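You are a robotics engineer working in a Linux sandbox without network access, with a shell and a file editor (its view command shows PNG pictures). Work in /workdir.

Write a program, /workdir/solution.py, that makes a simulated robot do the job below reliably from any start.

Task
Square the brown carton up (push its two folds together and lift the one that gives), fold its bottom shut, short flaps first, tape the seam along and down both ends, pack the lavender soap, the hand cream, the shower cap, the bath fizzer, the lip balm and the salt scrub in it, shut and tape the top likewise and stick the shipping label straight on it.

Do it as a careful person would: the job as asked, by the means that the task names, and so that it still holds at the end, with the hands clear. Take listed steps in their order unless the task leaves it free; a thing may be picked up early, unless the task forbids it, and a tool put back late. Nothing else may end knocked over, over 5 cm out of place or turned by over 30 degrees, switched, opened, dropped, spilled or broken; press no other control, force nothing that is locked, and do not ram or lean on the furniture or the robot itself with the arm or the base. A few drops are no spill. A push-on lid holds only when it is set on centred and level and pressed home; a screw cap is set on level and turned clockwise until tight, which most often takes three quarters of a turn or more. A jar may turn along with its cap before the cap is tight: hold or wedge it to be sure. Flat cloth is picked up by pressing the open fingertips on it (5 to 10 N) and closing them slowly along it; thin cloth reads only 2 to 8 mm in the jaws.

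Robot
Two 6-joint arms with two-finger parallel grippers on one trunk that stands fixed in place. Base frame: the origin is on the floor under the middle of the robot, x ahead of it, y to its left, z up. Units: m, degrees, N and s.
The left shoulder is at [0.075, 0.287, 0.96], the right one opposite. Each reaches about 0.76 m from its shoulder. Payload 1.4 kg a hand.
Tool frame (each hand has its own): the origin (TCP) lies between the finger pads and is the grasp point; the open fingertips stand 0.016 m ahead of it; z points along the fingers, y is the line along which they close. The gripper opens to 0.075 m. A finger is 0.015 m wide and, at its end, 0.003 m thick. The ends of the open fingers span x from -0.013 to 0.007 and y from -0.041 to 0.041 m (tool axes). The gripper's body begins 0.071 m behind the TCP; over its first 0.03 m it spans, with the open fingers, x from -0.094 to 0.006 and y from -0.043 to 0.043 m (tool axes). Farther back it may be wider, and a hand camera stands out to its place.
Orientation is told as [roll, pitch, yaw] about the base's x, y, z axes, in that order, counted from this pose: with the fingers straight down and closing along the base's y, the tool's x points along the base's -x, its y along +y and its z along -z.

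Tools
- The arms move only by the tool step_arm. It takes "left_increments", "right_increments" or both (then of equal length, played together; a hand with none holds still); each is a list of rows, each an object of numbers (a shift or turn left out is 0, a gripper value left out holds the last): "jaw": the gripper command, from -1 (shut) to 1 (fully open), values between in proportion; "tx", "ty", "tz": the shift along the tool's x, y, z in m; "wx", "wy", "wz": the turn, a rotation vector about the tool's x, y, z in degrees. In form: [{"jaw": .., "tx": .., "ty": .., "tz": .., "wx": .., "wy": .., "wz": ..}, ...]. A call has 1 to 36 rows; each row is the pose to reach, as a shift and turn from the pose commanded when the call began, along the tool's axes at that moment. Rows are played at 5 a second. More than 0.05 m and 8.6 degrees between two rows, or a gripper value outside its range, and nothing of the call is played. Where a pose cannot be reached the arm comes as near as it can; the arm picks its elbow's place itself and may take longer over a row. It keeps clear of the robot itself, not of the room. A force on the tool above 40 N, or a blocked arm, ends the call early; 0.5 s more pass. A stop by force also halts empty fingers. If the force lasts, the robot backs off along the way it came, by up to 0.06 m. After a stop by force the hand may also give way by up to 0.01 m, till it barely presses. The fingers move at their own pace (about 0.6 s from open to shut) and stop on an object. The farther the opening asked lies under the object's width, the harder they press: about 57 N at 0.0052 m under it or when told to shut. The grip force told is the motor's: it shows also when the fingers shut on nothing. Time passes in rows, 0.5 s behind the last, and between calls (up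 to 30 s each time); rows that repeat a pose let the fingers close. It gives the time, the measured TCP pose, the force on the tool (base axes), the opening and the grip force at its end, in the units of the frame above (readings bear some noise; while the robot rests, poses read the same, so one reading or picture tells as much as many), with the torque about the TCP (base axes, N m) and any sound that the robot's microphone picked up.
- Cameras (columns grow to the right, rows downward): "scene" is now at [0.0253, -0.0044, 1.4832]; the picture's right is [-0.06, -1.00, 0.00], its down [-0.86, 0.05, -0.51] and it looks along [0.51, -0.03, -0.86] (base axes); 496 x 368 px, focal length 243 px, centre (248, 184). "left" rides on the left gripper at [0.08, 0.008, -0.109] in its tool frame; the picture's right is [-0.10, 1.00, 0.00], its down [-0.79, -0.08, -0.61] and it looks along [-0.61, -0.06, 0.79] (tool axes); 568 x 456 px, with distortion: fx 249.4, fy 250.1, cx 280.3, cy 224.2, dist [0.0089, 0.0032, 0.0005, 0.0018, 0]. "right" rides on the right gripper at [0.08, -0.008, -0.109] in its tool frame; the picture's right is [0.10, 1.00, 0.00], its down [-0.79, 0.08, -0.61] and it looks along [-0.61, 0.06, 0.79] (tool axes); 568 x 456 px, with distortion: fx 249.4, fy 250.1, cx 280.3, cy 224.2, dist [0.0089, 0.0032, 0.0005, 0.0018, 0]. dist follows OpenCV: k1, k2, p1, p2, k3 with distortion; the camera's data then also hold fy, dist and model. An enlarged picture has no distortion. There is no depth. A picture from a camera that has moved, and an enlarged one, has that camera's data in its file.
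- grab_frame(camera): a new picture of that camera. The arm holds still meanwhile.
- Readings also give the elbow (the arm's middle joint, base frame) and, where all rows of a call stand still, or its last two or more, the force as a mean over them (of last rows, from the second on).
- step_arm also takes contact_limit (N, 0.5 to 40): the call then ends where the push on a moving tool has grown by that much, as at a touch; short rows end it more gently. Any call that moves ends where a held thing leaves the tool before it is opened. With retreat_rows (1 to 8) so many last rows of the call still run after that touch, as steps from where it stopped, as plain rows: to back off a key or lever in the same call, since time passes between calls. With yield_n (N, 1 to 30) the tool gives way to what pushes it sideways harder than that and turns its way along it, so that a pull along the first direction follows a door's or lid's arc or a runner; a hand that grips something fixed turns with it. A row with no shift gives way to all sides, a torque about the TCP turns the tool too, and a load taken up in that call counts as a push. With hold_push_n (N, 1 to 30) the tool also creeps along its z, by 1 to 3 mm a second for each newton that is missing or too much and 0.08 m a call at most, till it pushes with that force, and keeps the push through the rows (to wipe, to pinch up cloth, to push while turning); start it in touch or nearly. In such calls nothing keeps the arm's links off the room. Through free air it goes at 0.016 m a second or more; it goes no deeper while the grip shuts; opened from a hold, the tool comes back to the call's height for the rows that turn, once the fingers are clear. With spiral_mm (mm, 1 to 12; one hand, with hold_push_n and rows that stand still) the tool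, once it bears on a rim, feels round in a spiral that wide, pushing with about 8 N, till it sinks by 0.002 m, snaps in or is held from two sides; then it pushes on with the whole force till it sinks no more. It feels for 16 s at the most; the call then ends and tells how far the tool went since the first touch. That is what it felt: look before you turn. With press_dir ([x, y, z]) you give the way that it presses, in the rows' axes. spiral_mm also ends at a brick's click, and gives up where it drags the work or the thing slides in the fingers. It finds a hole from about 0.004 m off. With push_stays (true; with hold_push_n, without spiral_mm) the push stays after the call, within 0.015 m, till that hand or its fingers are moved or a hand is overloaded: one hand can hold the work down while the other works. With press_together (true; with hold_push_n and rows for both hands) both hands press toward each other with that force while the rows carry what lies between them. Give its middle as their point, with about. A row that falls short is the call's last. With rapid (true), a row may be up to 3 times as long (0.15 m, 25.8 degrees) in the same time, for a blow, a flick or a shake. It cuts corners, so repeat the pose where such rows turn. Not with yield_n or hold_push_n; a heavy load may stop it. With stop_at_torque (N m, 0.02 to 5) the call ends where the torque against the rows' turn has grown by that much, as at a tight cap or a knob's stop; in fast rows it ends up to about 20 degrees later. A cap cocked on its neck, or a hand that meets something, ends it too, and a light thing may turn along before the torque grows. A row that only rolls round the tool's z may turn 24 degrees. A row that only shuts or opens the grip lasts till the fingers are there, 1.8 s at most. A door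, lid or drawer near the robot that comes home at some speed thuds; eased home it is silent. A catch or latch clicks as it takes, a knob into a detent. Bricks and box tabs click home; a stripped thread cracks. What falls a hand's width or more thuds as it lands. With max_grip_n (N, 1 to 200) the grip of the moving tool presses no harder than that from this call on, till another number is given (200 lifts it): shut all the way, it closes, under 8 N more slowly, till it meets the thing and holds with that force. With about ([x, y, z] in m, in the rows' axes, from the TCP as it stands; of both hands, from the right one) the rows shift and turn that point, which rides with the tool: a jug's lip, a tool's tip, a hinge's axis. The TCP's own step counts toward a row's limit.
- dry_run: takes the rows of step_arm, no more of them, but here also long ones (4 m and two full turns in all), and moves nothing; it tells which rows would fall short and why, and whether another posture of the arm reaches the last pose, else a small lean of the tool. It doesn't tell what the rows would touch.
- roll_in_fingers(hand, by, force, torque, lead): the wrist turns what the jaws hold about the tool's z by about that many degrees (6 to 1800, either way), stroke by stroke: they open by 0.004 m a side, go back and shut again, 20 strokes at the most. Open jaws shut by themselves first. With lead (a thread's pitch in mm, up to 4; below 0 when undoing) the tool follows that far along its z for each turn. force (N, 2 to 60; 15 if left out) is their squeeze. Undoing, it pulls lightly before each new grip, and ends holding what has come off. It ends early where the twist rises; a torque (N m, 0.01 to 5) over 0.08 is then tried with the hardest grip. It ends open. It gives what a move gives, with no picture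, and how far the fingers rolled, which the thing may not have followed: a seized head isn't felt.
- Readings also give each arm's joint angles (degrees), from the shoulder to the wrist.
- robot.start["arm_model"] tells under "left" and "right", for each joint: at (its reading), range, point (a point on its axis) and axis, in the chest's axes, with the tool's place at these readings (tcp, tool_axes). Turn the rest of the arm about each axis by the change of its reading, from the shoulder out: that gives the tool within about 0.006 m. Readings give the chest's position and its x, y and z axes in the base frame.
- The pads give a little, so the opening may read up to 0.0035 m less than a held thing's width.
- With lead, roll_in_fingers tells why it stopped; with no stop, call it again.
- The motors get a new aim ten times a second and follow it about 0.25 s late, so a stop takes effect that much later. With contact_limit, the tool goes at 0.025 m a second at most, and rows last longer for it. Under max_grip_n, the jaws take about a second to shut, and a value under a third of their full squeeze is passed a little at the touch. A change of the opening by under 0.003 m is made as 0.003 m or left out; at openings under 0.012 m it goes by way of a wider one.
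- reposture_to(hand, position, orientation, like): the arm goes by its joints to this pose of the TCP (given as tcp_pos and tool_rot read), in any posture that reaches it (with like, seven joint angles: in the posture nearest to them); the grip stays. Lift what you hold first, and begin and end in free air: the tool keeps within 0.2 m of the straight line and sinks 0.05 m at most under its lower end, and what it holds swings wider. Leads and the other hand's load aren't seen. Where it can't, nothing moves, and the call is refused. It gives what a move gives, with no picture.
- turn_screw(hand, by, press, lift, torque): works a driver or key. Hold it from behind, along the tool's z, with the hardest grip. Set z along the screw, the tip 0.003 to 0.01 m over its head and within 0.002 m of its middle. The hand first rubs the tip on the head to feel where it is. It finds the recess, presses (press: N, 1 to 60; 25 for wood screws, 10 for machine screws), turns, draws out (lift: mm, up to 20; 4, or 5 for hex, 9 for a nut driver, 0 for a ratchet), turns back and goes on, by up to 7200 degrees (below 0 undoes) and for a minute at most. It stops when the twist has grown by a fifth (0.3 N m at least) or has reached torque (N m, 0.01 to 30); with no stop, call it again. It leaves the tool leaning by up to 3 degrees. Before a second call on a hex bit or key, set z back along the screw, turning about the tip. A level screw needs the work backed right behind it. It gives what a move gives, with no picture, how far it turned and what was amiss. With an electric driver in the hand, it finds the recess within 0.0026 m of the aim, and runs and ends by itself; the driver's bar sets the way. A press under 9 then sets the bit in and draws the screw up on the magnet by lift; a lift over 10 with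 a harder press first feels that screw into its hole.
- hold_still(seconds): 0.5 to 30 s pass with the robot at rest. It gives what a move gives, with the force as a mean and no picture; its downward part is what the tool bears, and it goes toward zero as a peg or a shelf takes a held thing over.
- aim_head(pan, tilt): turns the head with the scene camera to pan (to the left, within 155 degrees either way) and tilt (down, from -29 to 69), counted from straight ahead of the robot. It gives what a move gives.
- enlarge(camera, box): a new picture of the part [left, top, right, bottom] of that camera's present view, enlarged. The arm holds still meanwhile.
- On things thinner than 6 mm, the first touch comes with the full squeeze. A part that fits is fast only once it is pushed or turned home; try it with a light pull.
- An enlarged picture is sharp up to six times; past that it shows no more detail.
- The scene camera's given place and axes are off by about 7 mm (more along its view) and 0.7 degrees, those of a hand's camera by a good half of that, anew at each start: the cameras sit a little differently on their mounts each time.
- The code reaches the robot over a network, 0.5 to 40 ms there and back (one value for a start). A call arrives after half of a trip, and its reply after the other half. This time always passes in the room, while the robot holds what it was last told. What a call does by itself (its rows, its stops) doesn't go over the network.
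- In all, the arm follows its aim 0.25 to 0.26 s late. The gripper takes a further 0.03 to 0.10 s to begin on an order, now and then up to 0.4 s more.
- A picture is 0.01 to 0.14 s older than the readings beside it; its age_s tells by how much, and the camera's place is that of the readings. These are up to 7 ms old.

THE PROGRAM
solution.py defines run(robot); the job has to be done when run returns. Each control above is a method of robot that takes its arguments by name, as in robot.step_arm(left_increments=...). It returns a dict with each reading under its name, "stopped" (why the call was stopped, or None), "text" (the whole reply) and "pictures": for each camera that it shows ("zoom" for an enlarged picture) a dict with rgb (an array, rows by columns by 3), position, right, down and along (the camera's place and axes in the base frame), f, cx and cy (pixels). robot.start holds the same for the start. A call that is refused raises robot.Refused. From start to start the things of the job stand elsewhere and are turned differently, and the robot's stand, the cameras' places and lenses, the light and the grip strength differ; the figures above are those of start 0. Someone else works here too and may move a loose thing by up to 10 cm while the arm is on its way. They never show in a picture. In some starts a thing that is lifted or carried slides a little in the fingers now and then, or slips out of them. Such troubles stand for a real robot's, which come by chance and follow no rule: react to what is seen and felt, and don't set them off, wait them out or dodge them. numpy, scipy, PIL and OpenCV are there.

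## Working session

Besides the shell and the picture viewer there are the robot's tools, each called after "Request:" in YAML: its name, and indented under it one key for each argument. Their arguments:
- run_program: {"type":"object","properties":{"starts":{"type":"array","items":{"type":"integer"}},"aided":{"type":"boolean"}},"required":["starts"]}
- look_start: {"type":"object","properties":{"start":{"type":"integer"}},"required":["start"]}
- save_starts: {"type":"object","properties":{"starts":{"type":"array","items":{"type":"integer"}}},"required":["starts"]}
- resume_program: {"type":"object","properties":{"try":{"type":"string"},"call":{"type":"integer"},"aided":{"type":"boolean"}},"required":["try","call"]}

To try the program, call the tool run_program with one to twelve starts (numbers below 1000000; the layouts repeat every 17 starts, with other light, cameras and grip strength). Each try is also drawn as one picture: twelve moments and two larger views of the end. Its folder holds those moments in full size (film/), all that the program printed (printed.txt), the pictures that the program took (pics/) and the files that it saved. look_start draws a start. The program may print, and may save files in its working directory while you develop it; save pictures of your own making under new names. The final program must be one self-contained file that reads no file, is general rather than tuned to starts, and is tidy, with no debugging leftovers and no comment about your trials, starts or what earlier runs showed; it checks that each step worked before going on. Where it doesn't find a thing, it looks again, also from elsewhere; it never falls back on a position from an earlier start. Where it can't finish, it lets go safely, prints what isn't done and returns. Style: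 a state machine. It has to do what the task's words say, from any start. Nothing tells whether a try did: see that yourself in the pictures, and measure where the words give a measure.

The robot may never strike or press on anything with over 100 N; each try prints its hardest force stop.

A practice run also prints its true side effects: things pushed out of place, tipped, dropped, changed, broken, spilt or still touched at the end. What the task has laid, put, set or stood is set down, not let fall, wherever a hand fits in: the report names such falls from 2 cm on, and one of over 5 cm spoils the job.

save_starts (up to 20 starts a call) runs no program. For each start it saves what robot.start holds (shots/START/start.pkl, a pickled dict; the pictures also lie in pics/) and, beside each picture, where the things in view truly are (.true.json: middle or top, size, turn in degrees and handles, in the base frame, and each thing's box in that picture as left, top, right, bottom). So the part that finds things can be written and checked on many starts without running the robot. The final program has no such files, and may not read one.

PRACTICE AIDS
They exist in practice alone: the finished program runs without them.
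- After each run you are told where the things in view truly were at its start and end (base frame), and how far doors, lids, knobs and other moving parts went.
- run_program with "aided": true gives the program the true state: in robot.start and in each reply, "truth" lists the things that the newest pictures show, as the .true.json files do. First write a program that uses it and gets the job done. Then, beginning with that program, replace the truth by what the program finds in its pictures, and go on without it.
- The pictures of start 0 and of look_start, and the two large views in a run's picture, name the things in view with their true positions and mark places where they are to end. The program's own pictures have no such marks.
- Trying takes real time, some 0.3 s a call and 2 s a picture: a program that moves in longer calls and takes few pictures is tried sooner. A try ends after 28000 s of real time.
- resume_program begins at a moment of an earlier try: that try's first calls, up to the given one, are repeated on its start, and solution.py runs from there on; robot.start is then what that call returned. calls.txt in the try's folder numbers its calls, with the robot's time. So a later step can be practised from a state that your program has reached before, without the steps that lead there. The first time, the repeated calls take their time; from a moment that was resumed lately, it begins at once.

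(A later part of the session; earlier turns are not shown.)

View /workdir/runs/075_start11/film.png

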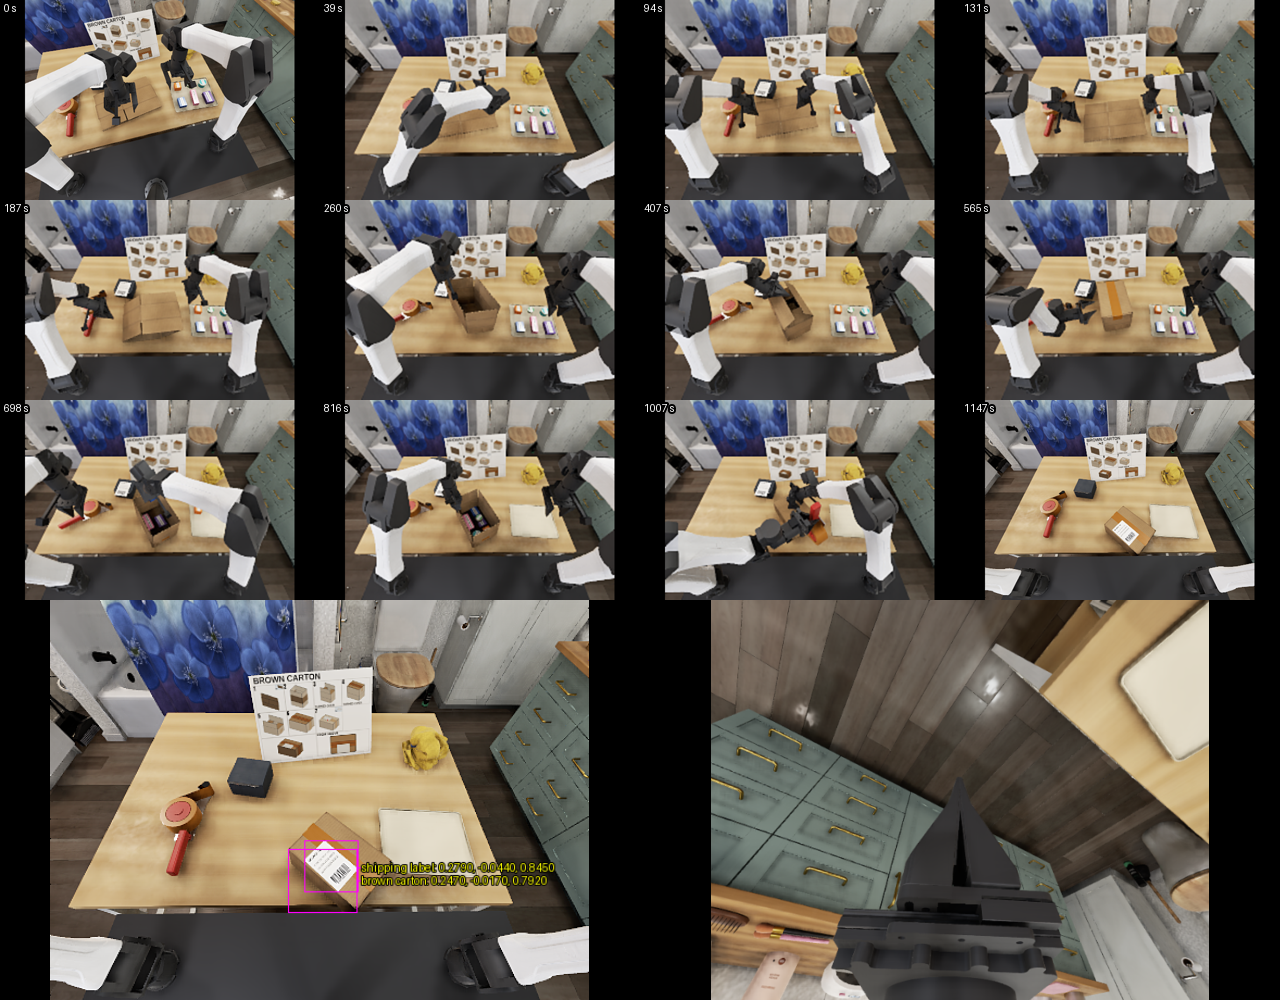

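```bash
cd /workdir; cp -r src src_075; sed -n '/== tip_over/,/== near_flap/p' runs/075_start11/log.txt | grep -v "heard: rip$" | sed -e 's/np.float64//g' | cut -c1-160
```

```text
== tip_over call 412 t 532 cpu 68
   clasp left 450 15 11 0 0.76 13 10
   clasp right 450 15 11 0 0.99 15 13
      [415] see carton: 410 26 29 89 90 90 90 90 r0.51 n353 | true 407 24 29 89 nan 90 90 90
      [416] see carton: 410 26 29 88 90 90 90 90 r0.50 n704 | true 407 24 29 89 nan 90 90 90
[419] 0 l [-47  81  -6] e[-4  5 -7] 3d F[  1 -18  -2] w50 | r [-44 -78  -3] e[ 2 -3 -4] 2d F[-2 18  1] w50
[420] 1 l [-46  79  -3] e[-3  3 -5] 2d F[  3 -16  -1] w50 | r [-45 -79  -6] e[ 1 -4 -7] 3d F[-3 16  1] w50
      [421] snap 419 19 24 89 nan 90 90 90
[422] 2 l [-44  79   0] e[-1  2 -1] 2d F[  3 -15   0] w50 | r [-43 -78  -6] e[ 3 -3 -7] 3d F[-2 16  2] w50
[423] 3 l [-42  78   2] e[1 1 0] 1d F[  3 -14  -1] w50 | r [-45 -77  -5] e[ 1 -2 -6] 2d F[-3 15  2] w50
      [427] see carton: 442 31 18 82 90 90 90 90 r0.42 n359 (88) (96) | true 444 17 11 89 nan 90 90 nan
      [428] see carton: 446 18 11 87 90 90 90 90 r0.52 n640 (236) (236) | true 444 17 11 89 nan 90 90 nan
   clasp left 450 15 11 90 0.48 8 15
   clasp right 450 15 11 90 0.9 14 16
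      [431] see carton: 447 18 11 87 90 90 90 90 r0.50 n320 | true 444 17 11 89 90 90 90 90
      [432] see carton: 447 19 11 87 90 90 90 90 r0.48 n642 | true 444 17 11 89 90 90 90 90
[435] 0 l [ -5  77 -11] e[0 0 1] 0d F[  1 -14   1] w50 | r [ -7 -76 -16] e[0 0 0] 0d F[ 2 14  1] w50
[436] 1 l [-4 77 -2] e[ 2  0 -2] 1d F[ -1 -13   4] w50 | r [ -6 -76  -7] e[ 1  0 -3] 1d F[-1 13  3] w50
      [437] snap 
[438] 2 l [-4 79 -3] e[ 2  2 -2] 1d F[ -1 -11   3] w50 | r [ -3 -76  -8] e[ 3 -1 -4] 1d F[-1 10  2] w50
[439] 3 l [-2 78 -2] e[ 3  1 -1] 1d F[  1 -13   2] w50 | r [ -2 -76  -8] e[ 4  0 -4] 1d F[-1 13  2] w50
[440] 4 l [-3 78 -1] e[2 1 0] 1d F[  2 -13   3] w50 | r [ -1 -76  -8] e[ 5 -1 -4] 1d F[-4 13  2] w50
[441] 5 l [-3 78  0] e[2 1 1] 1d F[  2 -12   3] w50 | r [ -1 -76  -6] e[ 6 -1 -2] 1d F[ 1 12  2] w50
[442] 6 l [-2 78  0] e[3 1 1] 1d F[  2 -12   3] w50 | r [ -2 -76  -5] e[ 5  0 -2] 1d F[ 0 12  1] w50
      [443] snap 
[444] 7 l [-3 78  1] e[2 1 1] 2d F[  1 -14  -1] w50 | r [ -2 -76  -5] e[ 5  0 -1] 1d F[ 1 12  3] w50
[445] 8 l [-2 78  2] e[3 1 2] 2d F[  1 -12   3] w50 | r [ -2 -76  -5] e[ 4  0 -1] 1d F[ 1 11  3] w50
[446] 9 l [-3 77  2] e[2 0 2] 1d F[  1 -11   3] w50 | r [ -3 -77  -4] e[ 4 -1  0] 1d F[ 1 12  4] w50
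[447] 10 l [-4 77  2] e[2 0 3] 2d F[  0 -13   2] w50 | r [ -2 -76  -5] e[ 4  0 -1] 1d F[ 0 13  0] w50
[448] 11 l [ 4 76  0] e[-2 -1  1] 0d F[  3 -13   0] w50 | r [ 10 -76  -5] e[ 5  0 -1] 1d F[ 0 13  3] w50
      [452] see carton: 450 14 10 87 90 90 90 90 r0.59 n426 (186) (39) 
== set_upright call 452 t 597 cpu 77
   choose stand_up left 92 room 22 clear 60 apart 60
   stand (-0.02, 20, 34, 1)
      [454] see carton: 453 15 10 87 90 90 90 90 r0.65 n188 
[459] pinched l [356  16 996] e[5 0 6] 3d F[0 0 0] w4
      [460] snap 
[464] stood l [455  72 913] e[ 1 -1  4] 1d F[ 0 -2 -8] w2
      [465] snap 364 8 28 90 1 1 nan 0
   choose off_flap left 6 room 19 clear 60 apart 60
      [470] see carton: 365 7 28 90 -5 2 2 -0 r0.71 n456 (253) (29) | true 364 5 28 90 -4 1 0 0
== pack call 470 t 620 cpu 80
   choose pick right 16 room 53 clear 24 apart 60
lavender soap (0.0, 0, 10)
      [472] see lavender soap: 336 -424 -1 r0.95 n92 | true 336 -424 -1
[475] grip r [23  1 -5] e[ 0  1 -1] 0d F[ 0 -1 -1] w48
      [477] see carton: 366 7 28 90 -4 2 2 -0 r0.71 n456 | true 364 5 28 90 -4 1 nan 0
   choose way_in right 10 room 23 clear 4 apart 60
   way (10, 0.02) [23. 24. 23. 23. 28.]
      [479] see carton: 366 7 28 90 -4 2 1 -0 r0.68 n334 | true 364 5 28 90 -4 1 0 0
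[488] over r [ 21 -28  65] e[1 1 2] 0d F[3 1 0] w48
[492] down r [ 21 -28  25] e[2 1 3] 0d F[ 1  1 -1] w48
      [493] snap 364 5 28 90 nan nan nan 0
== pack call 496 t 653 cpu 84
   choose pick right 16 room 39 clear 26 apart 60
hand cream (0.0, 0, 18)
      [498] see hand cream: 358 -336 -2 r0.63 n95 | true 356 -340 -7
      [499] see hand cream: 357 -340 -6 r0.76 n197 | true 356 -340 -7
[502] grip r [11 -1 -4] e[ 1 -1 -1] 0d F[ 2  0 -1] w31
      [504] see carton: 366 7 28 90 -4 1 2 -0 r0.67 n456 | true 364 5 28 90 nan 1 0 0
   choose way_in right 9 room 30 clear -0 apart 60
   way (10, 0) [30. 32. 33. 35. 37.]
      [506] see carton: 366 7 28 90 -3 2 1 -0 r0.65 n366 | true 364 5 28 90 -4 1 0 0
[514] over r [36 34 64] e[1 0 0] 0d F[0 0 1] w31
[518] down r [38 35 26] e[2 0 3] 1d F[ 2  0 -2] w31
      [519] snap 364 5 28 90 nan 1 nan nan
== pack call 522 t 685 cpu 88
   choose pick right 15 room 19 clear 13 apart 60
shower cap (0.0, 0, 30)
      [524] see shower cap: 344 -254 -1 r0.95 n81 | true 342 -254 -1
[527] grip r [-7  0 -5] e[ 1  0 -1] 0d F[1 0 0] w44
      [529] see carton: 366 7 28 90 -4 1 2 0 r0.65 n458 | true 364 5 28 90 nan nan 0 0
   choose way_in right 1 room 33 clear 1 apart 60
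   way (0, 0) [33. 40. 46. 50. 54.]
      [531] see carton: 366 7 28 90 -5 2 2 -0 r0.64 n356 | true 364 5 28 90 -4 1 0 0
[536] over r [ 65 -30  65] e[ 1 -1  0] 1d F[-2 -1 -1] w44
[540] down r [ 64 -29  23] e[ 0 -1 -1] 0d F[ 1  0 -1] w44
      [541] snap 364 5 28 90 -4 nan nan 0
== pack call 544 t 713 cpu 91
   choose pick right 51 room 35 clear 32 apart 60
bath fizzer (90.0, 0, -5)
      [546] see bath fizzer: 457 -260 -6 r0.81 n73 | true 457 -262 -7
[549] grip r [ 1  0 -1] e[ 1  0 -1] 0d F[ 0  0 -2] w42
      [551] see carton: 366 7 28 90 -4 1 1 -0 r0.63 n456 | true 364 5 28 90 nan 1 0 0
   choose way_in right 16 room 21 clear 9 apart 60
   way (20, -0.02) [21. 22. 22. 26. 37.]
      [553] see carton: 364 7 28 90 -5 2 1 -1 r0.57 n282 | true 364 5 28 90 -4 1 0 0
[562] over r [-76 -30  71] e[0 0 0] 0d F[-3 -1  0] w42
[565] down r [-77 -30  40] e[-1  0  5] 0d F[ 2  0 -5] w42
      [566] snap 364 5 28 90 nan nan -0 0
== pack call 569 t 744 cpu 95
   choose pick right 156 room 40 clear 17 apart 60
lip balm (60.0, 0, 5)
      [571] see lip balm: 460 -345 0 r0.69 n56 | true 459 -347 -4
      [572] see lip balm: 461 -347 0 r0.69 n96 | true 459 -347 -4
[575] grip r [-1  1 -8] e[-1  0  0] 0d F[-3  0 -3] w39
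      [577] see carton: 367 7 28 90 -4 1 -1 1 r0.65 n456 | true 364 5 28 90 nan 1 nan 0
   choose way_in right 9 room 16 clear 8 apart 60
   way (10, 0) [16. 17. 18. 19. 23.]
      [579] see carton: 366 7 28 90 -3 2 -1 -0 r0.62 n355 | true 364 5 28 90 -4 1 -1 0
[586] over r [  9 -28  70] e[1 0 1] 0d F[-4 -2  0] w39
[590] down r [ 10 -27  46] e[1 0 4] 0d F[-1 -1 -1] w39
      [591] snap 364 5 28 90 nan nan nan 0
== pack call 594 t 775 cpu 99
   choose pick right 121 room 31 clear 32 apart 60
salt scrub (45.0, 0, -5)
      [596] see salt scrub: 439 -429 0 r0.77 n63 | true 441 -429 -4
[599] grip r [ 0  0 -1] e[ 1  1 -1] 0d F[-1  0  0] w48
      [601] see carton: 366 7 28 90 -4 1 0 -0 r0.65 n456 | true 364 5 28 90 -4 1 nan 0
   choose way_in right 17 room 31 clear 13 apart 60
   way (20, 0) [31. 31. 31. 34. 38.]
      [603] see carton: 366 7 28 90 -4 2 0 19 r0.66 n261 | true 364 5 28 90 -4 1 -1 0
[608] over r [-69  27  72] e[ 0 -1  1] 0d F[-1  1  0] w48
[611] down r [-71  28  40] e[-3  0  5] 1d F[ 0  0 -5] w48
      [612] snap 364 5 28 90 nan 1 -2 nan
      [618] see carton: 366 7 28 90 -5 1 0 -0 r0.63 n456 | true 364 5 28 90 -4 1 -1 0
== near_flap call 618 t 807 cpu 104
```

```bash
cd /workdir; sed -n '/== near_flap call 618/,$p' runs/075_start11/log.txt | grep -v "heard: rip$" | sed -e 's/np.float64//g' | grep -v -E "choose|trace|check" | cut -c1-165
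```

```text
== near_flap call 618 t 807 cpu 104
   pinch ((-0.04000000000000001), 10, -90)
      [620] see carton: 367 6 28 90 -4 1 -1 1 r0.65 n398 | true 364 5 28 90 -4 1 -1 0
[623] pinch l [367  93 893] e[0 0 0] 0d F[-1  0 -2] w3
      [629] see carton: 408 16 31 90 -4 0 -1 1 r0.62 n391 (182) (185) | true 404 14 32 90 -4 -0 -1 0
[634] 13 l [ 42  76 152] e[ 0 -1  0] 0d F[-1  3 -6] w3 | r [-100   38  157] e[2 0 2] 0d F[ 7  0 -2] w0
      [637] snap 405 15 32 89 -4 -0 35 0
[638] 45 l [ 42  77 153] e[1 0 0] 0d F[ 0  1 -3] w3 | r [-79  39 140] e[-5  1 -2] 1d F[ 8 -1 -1] w0
[639] 60 l [ 42  77 153] e[ 0 -1  0] 0d F[ 0  1 -3] w3 | r [-69  39 128] e[-6  1 -2] 2d F[ 6  0 -3] w0
[640] 75 l [ 41  77 152] e[0 0 0] 0d F[ 2 -3  0] w3 | r [-58  36 120] e[-2  6  3] 2d F[ 5 -1 -2] w0
[642] 105 l [ 41  77 152] e[ 0 -1  0] 0d F[ 0 -1 -2] w3 | r [-47   6  91] e[10  2  3] 2d F[ 2 -1 -4] w0
[644] 131 l [ 41  77 152] e[-1  0  0] 0d F[-1  0 -1] w3 | r [-65  -5  66] e[ 1 -5 -1] 1d F[-5 -1 -2] w0
      [645] snap 407 16 32 90 -4 -0 136 nan
      [652] see carton: 409 17 32 90 -4 -0 68 -1 r0.66 n410 (208) (205) | true 405 15 32 89 -4 -0 69 -1
== far_flap call 652 t 848 cpu 111
   pinch ((-0.04000000000000001), 25, 90)
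      [654] see carton: 411 17 32 90 -3 -1 70 -0 r0.65 n392 | true 405 15 32 89 -4 -0 69 -1
[657] pinch r [418 -69 892] e[0 1 0] 0d F[ 0 -1 -4] w3
[665] 13 l [102 -38 155] e[0 0 1] 0d F[-8  2 -1] w0 | r [-41 -76 153] e[-1  0  0] 0d F[ 5 -1 -2] w3
      [668] snap 403 14 32 89 32 -0 69 0
[669] 45 l [ 74 -39 144] e[ 1 -1  2] 0d F[-4  0 -2] w0 | r [-41 -76 153] e[-1  1  1] 0d F[-4  0 -6] w3
[670] 60 l [ 64 -40 134] e[ 1 -2  3] 1d F[-3  3 -2] w0 | r [-41 -76 153] e[-2  1  0] 0d F[ 1 -1 -2] w3
[671] 75 l [ 58 -38 121] e[ 2 -8  4] 2d F[-3  4 -3] w0 | r [-41 -76 153] e[-2  0  0] 0d F[ 3  0 -3] w3
[673] 105 l [55 -6 90] e[-2 -2  2] 1d F[ 1  1 -4] w0 | r [-41 -76 152] e[-2  0  0] 0d F[ 5 -1 -4] w3
[675] 131 l [66  2 66] e[0 2 0] 0d F[ 1  3 -4] w0 | r [-40 -76 152] e[-1  0  0] 0d F[ 0  0 -7] w3
      [676] snap 405 15 33 89 133 nan 69 -0
      [683] see carton: 410 17 33 90 69 -2 68 1 r0.64 n389 (191) (190) | true 405 15 33 89 68 -1 69 0
== right_flap call 683 t 885 cpu 116
[688] bar l [59 20 98] e[ 1 -2  3] 1d F[ 0  0 -4] w0 | r [ 88 -34 215] e[-1  0 -3] 1d F[ 2  0 -1] w0
      [689] snap 405 15 33 89 99 -1 106 0
[694] 24 l [59 20 98] e[ 1 -2  3] 1d F[ 0  1 -4] w0 | r [ 86   6 186] e[-3  9  9] 5d F[ -2  -3 -16] w0
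[699] 52 l [ 78 324 243] e[ 0  1 -1] 0d F[-2  1 -2] w0 | r [ 88  30 157] e[-1  4  2] 2d F[ 1 -1 -7] w0
      [700] snap 405 15 33 89 88 -2 87 58
[703] 86 l [ 77 324 243] e[-1  2 -1] 0d F[-1  1  0] w0 | r [ 89  46 117] e[ 0  3 15] 3d F[  7   2 -26] w0
      [704] snap 405 15 33 89 89 -2 89 80
      [708] see carton: 407 17 33 90 88 -1 79 38 r0.68 n355 (186) (187) | true 405 15 33 89 87 -2 84 38
== left_flap call 708 t 926 cpu 119
[714] 24 l [  2  17 183] e[-3 -4  9] 3d F[ -1   0 -18] w0 | r [-276 -233  242] e[ 2  1 -2] 0d F[-1  2  1] w0
[717] 52 l [  3 -10 156] e[-1 -1  4] 2d F[ 0 -1 -6] w0 | r [-276 -233  242] e[ 2  1 -2] 0d F[-1  1  1] w0
      [718] snap 405 15 33 89 87 54 88 38
[721] 86 l [  4 -23 109] e[0 2 6] 1d F[  1  -2 -13] w0 | r [-276 -233  242] e[ 2  1 -2] 0d F[-1  1  0] w0
      [722] snap 405 15 33 89 90 90 90 38
      [726] see carton: 407 17 33 90 88 49 83 38 r0.71 n311 (172) (173) | true 405 15 33 89 87 46 87 38
== tape call 726 t 950 cpu 122
[731] shut l [-49  19 111] e[ 1 -2  2] 0d F[-1  2 -7] w0 | r [-277 -232  242] e[ 2  1 -2] 0d F[ 0  0 -1] w0
      [732] snap 410 12 33 89 90 90 90 38
[737] shut l [-50  19 110] e[ 0 -2  2] 0d F[-1  3 -8] w0 | r [ 55   3 112] e[1 2 0] 1d F[  0   1 -14] w66
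      [738] snap 410 12 33 89 90 90 90 90
      [744] see tape gun: 477 297 -56 r0.85 n174 | true 477 298 -56
[747] gun l [-180   31  -20] e[ 0 -1 -1] 0d F[ 0  0 -2] w22
[752] ('hover', ((-0.1435), 0.05630000000000001, 0)) l [-143    2   55] e[ 1  2 -1] 1d F[ 0 -2  1] w22 | r [ 52   3 112] e[-2  2 -1] 1d F[  0  -1 -16] w66
[753] [-0.126  0.056  0.   ] l [-124   -1   56] e[ 1 -1  0] 1d F[3 3 0] w22 | r [ 52   3 112] e[-2  2 -1] 1d F[  1  -1 -16] w66
[754] [-0.126  0.056  0.   ] l [-125    0   56] e[0 0 0] 0d F[ 4  0 -1] w22 | r [ 52   3 112] e[-2  2 -1] 1d F[  1   0 -14] w66
[755] [-0.126  0.056  0.   ] l [-125    0   57] e[0 0 0] 0d F[5 0 1] w22 | r [ 52   3 112] e[-2  2 -1] 1d F[  0  -1 -16] w66
      [756] snap 410 12 33 89 90 90 90 90
[757] [-0.126  0.072  0.   ] l [-126   -4   75] e[-1 -4  4] 1d F[4 1 3] w22 | r [ 52   3 112] e[-2  2 -1] 1d F[  0   0 -15] w66
[758] [-0.126  0.085  0.   ] l [-125   -3   86] e[ 0 -3  1] 1d F[4 0 3] w22 | r [ 51   3 112] e[-2  2 -1] 1d F[  1  -1 -15] w66
[759] [-0.126  0.097  0.   ] l [-125   -2   98] e[ 1 -2  1] 0d F[2 0 4] w22 | r [ 52   3 112] e[-2  2 -1] 1d F[  0  -1 -15] w66
[760] ('hover', (-0.092, 0.1183, 0)) l [-92   0 119] e[0 0 0] 0d F[ 1 -1 -2] w22 | r [ 52   3 112] e[-2  2 -1] 1d F[  0   0 -15] w66
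[761] [-0.09   0.117  0.   ] l [-91  -3 119] e[-1 -3  2] 1d F[ 0  0 -4] w22 | r [ 52   3 112] e[-2  2 -1] 1d F[  0   1 -14] w66
[762] [-0.09   0.117  0.   ] l [-90  -2 119] e[ 0 -2  2] 0d F[ 1  0 -5] w22 | r [ 52   3 112] e[-2  2 -1] 1d F[  1   0 -16] w66
[763] [-0.09   0.117  0.   ] l [-90  -1 119] e[ 0 -1  2] 0d F[0 0 1] w22 | r [ 52   3 112] e[-2  2 -1] 1d F[ -1   1 -16] w66
[764] [-0.076  0.118  0.   ] l [-80  -2 120] e[-4 -2  0] 1d F[ 2  0 -5] w22 | r [ 52   3 112] e[-2  2 -1] 1d F[  0   1 -15] w66
      [765] snap 410 12 33 89 90 90 90 90
[771] [-0.04   0.118  8.   ] l [-30   1 120] e[9 1 0] 2d F[ 1 -2 -4] w22 | r [ 10 -54 112] e[0 4 1] 2d F[ -1   0 -14] w0
[772] [-0.01   0.118 19.   ] l [ -9   1 120] e[1 1 0] 1d F[ 3 -3 -6] w22 | r [ 10 -54 112] e[0 4 1] 2d F[  1  -1 -15] w0
[773] [ 0.02   0.118 30.   ] l [ 19   0 120] e[-2  0 -1] 1d F[ 1  0 -8] w22 | r [ 10 -54 112] e[0 4 1] 2d F[  0  -1 -15] w0
[774] [ 0.05   0.118 42.   ] l [ 48   1 119] e[-2  1 -1] 0d F[ 3 -2 -5] w22 | r [ 10 -54 112] e[0 4 1] 2d F[  1   0 -14] w0
[775] [ 0.075  0.118 52.   ] l [ 75   2 119] e[ 0  2 -2] 0d F[ 3 -2 -6] w22 | r [ 10 -54 112] e[0 4 1] 2d F[  0   1 -16] w0
[776] [ 0.098  0.118 62.   ] l [ 99   0 119] e[ 0  0 -1] 0d F[ 2 -1 -7] w22 | r [ 10 -54 112] e[0 4 1] 2d F[  0   1 -15] w0
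[777] [ 0.106  0.118 62.   ] l [108  -1 118] e[ 2 -1 -2] 1d F[ 3 -3 -1] w22 | r [ 10 -54 112] e[0 4 1] 2d F[  0   0 -15] w0
[778] ('hover', ((0.1295), 0.0868, 62)) l [129   1  90] e[-1  1  1] 0d F[ 4 -1 -1] w22 | r [ 10 -54 112] e[0 4 1] 2d F[  0   0 -16] w0
[779] [ 0.126  0.087 62.   ] l [126   1  84] e[ 1  1 -4] 1d F[-4  3  1] w22 | r [ 10 -54 112] e[0 4 1] 2d F[  0   0 -15] w0
[780] [ 0.126  0.087 62.   ] l [126   1  87] e[ 1  1 -2] 0d F[-1 -1  2] w22 | r [ 10 -54 112] e[0 4 1] 2d F[ -1   1 -16] w0
[781] [ 0.126  0.087 62.   ] l [126   0  90] e[1 0 1] 0d F[-6  0  3] w22 | r [ 10 -54 112] e[0 4 1] 2d F[  0   0 -15] w0
[782] [ 0.126  0.073 62.   ] l [126   1  75] e[0 1 0] 1d F[-3  0 -2] w22 | r [ 10 -54 112] e[0 4 1] 2d F[ -1  -1 -15] w0
[783] [ 0.126  0.061 62.   ] l [126   2  62] e[ 0  2 -2] 1d F[-2  0 -1] w22 | r [ 10 -54 112] e[0 4 1] 2d F[  0   0 -15] w0
[784] [ 0.126  0.061 62.   ] l [126   0  61] e[ 0  0 -3] 0d F[-5  1  0] w22 | r [ 10 -54 112] e[0 4 1] 2d F[  0   0 -14] w0
      [785] snap 410 12 33 89 90 90 90 90
[786] [ 0.128  0.061 50.   ] l [125   1  63] e[-3  1  0] 1d F[-6  2  2] w22 | r [ 10 -54 112] e[0 4 1] 2d F[  0  -1 -15] w0
[787] [ 0.13   0.061 40.   ] l [125   2  64] e[-6  2  1] 1d F[-4  2  2] w22 | r [ 10 -54 112] e[0 4 1] 2d F[  0   0 -14] w0
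[788] [ 0.134  0.061 33.   ] l [130   1  63] e[-5  1  0] 0d F[-1  1  2] w22 | r [ 10 -54 112] e[0 4 1] 2d F[ -1   0 -15] w0
[789] [ 0.138  0.061 26.   ] l [130   0  62] e[-8  0 -2] 1d F[-5  1  1] w22 | r [ 10 -54 112] e[0 4 1] 2d F[  0  -1 -15] w0
[791] ('hover', ((0.1655), 0.1528, 35)) l [166   0 157] e[0 0 3] 1d F[ 2 -1  1] w22 | r [ 10 -54 112] e[0 4 1] 2d F[ -1   0 -15] w0
[793] ('hover', ((0.1255), 0.1928, 15)) l [123   1 194] e[-3  1  0] 1d F[-3  3 -1] w22 | r [ 10 -54 112] e[0 4 1] 2d F[  0   0 -14] w0
   call 796 | heard: snap
      [804] see carton: 412 14 33 90 90 90 90 90 r0.51 n271 | true 410 12 33 89 90 90 90 90
      [805] see carton: 412 15 33 90 90 90 90 90 r0.52 n542 | true 410 12 33 89 90 90 90 90
   tape [0.51 0.49 0.47 0.45 0.46 0.44 0.45 0.43 0.45 0.44 0.43 0.43 0.5  0.5 ] [1.04 1.04 1.03 1.03 1.03 1.03 1.04 1.04 1.03 1.03 1.05 1.03 1.23 1.17]
== label call 806 t 1068 cpu 126
      [808] see label feeder: 586 221 -9 r0.80 n158 | true 589 221 -9
[814] label l [-33   1  87] e[ 8  1 13] 3d F[ 1  0 -3] w0
      [815] snap 410 12 33 89 90 90 nan 90
      [817] snap 410 12 33 89 90 90 nan 90
      [818] see carton: 411 14 33 90 90 90 90 90 r0.51 n271 | true 410 12 33 89 90 90 nan 90
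      [819] see carton: 412 14 33 90 90 90 90 90 r0.50 n542 | true 410 12 33 89 90 90 nan 90
      [827] snap 410 12 33 89 90 90 90 90
[831] laid l [-40   2  14] e[3 2 5] 2d F[-2 -3 -1] w0
      [832] snap 408 12 32 89 90 90 90 90
      [835] snap 409 13 33 89 90 90 90 90
[842] rubbed l [-51  -1   3] e[-1 -1  3] 1d F[-3  1 -6] w16
[850] rubbed l [-48  -1   3] e[ 2 -1  3] 1d F[-4  3 -5] w50
== tidy call 851 t 1122 cpu 129
      [853] see tape gun: 470 293 -57 r0.76 n182 | true 472 296 -56
[857] gun l [-235   32  -20] e[ 0  0 -1] 0d F[ 0 -1 -3] w22
```

```bash
cd /workdir; ls runs/075_start11/pics | tail -14 | tr '\n' ' '; grep -c . runs/075_start11/calls.txt; grep -E "enlarge|grab" runs/075_start11/calls.txt | tail -14 | tr '\n' ';'; ls runs/075_start11/pics | wc -l
```

```text
874_zoom.json 874_zoom.png 875_zoom.json 875_zoom.png 876_zoom.json 876_zoom.png 884_zoom.json 884_zoom.png 889_zoom.json 889_zoom.png 892_zoom.json 892_zoom.png 911_left.json 911_left.png 866
765 1012.7 s enlarge;785 1034.8 s enlarge;804 1067.6 s enlarge;805 1068.0 s enlarge;806 1069.2 s enlarge;808 1073.0 s grab_frame;815 1079.3 s enlarge;817 1082.8 s enlarge;818 1082.8 s enlarge;819 1083.2 s enlarge;827 1092.0 s enlarge;832 1096.3 s enlarge;835 1100.1 s enlarge;853 1126.2 s grab_frame;374
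```

```bash
cd /workdir; ls; ls src; wc -l src/*.py; ls runs | tail -20
```

```text
__pycache__
dev
last.sh
mont.py
pics
runs
shots
solution.py
src
src_075
src_ctx10
start0
a_geo.py
all.sh
b_plan.py
c_arms.py
d_carton.py
dev_rig.py
e_eyes.py
f_fit.py
fake.py
g_shapes.py
h_bench.py
i_square.py
j_flaps.py
k_tape.py
l_flip.py
lib.py
m_pack.py
mk.sh
n_label.py
o_job.py
x1.py
x2.py
x3.py
   206 src/a_geo.py
   168 src/b_plan.py
   198 src/c_arms.py
    26 src/d_carton.py
    93 src/dev_rig.py
   243 src/e_eyes.py
   117 src/f_fit.py
    66 src/fake.py
    37 src/g_shapes.py
   259 src/h_bench.py
   198 src/i_square.py
   197 src/j_flaps.py
   156 src/k_tape.py
    76 src/l_flip.py
    59 src/lib.py
    82 src/m_pack.py
    60 src/n_label.py
   178 src/o_job.py
     4 src/x1.py
    15 src/x2.py
     3 src/x3.py
  2441 total
071_start11
071_start2
071_start4
071_start7
072_start1
072_start11
072_start8
072_start9
073_start1
073_start11
073_start8
073_start9
074_start1
074_start11
074_start8
074_start9
075_start10
075_start11
075_start5
075_start6
```

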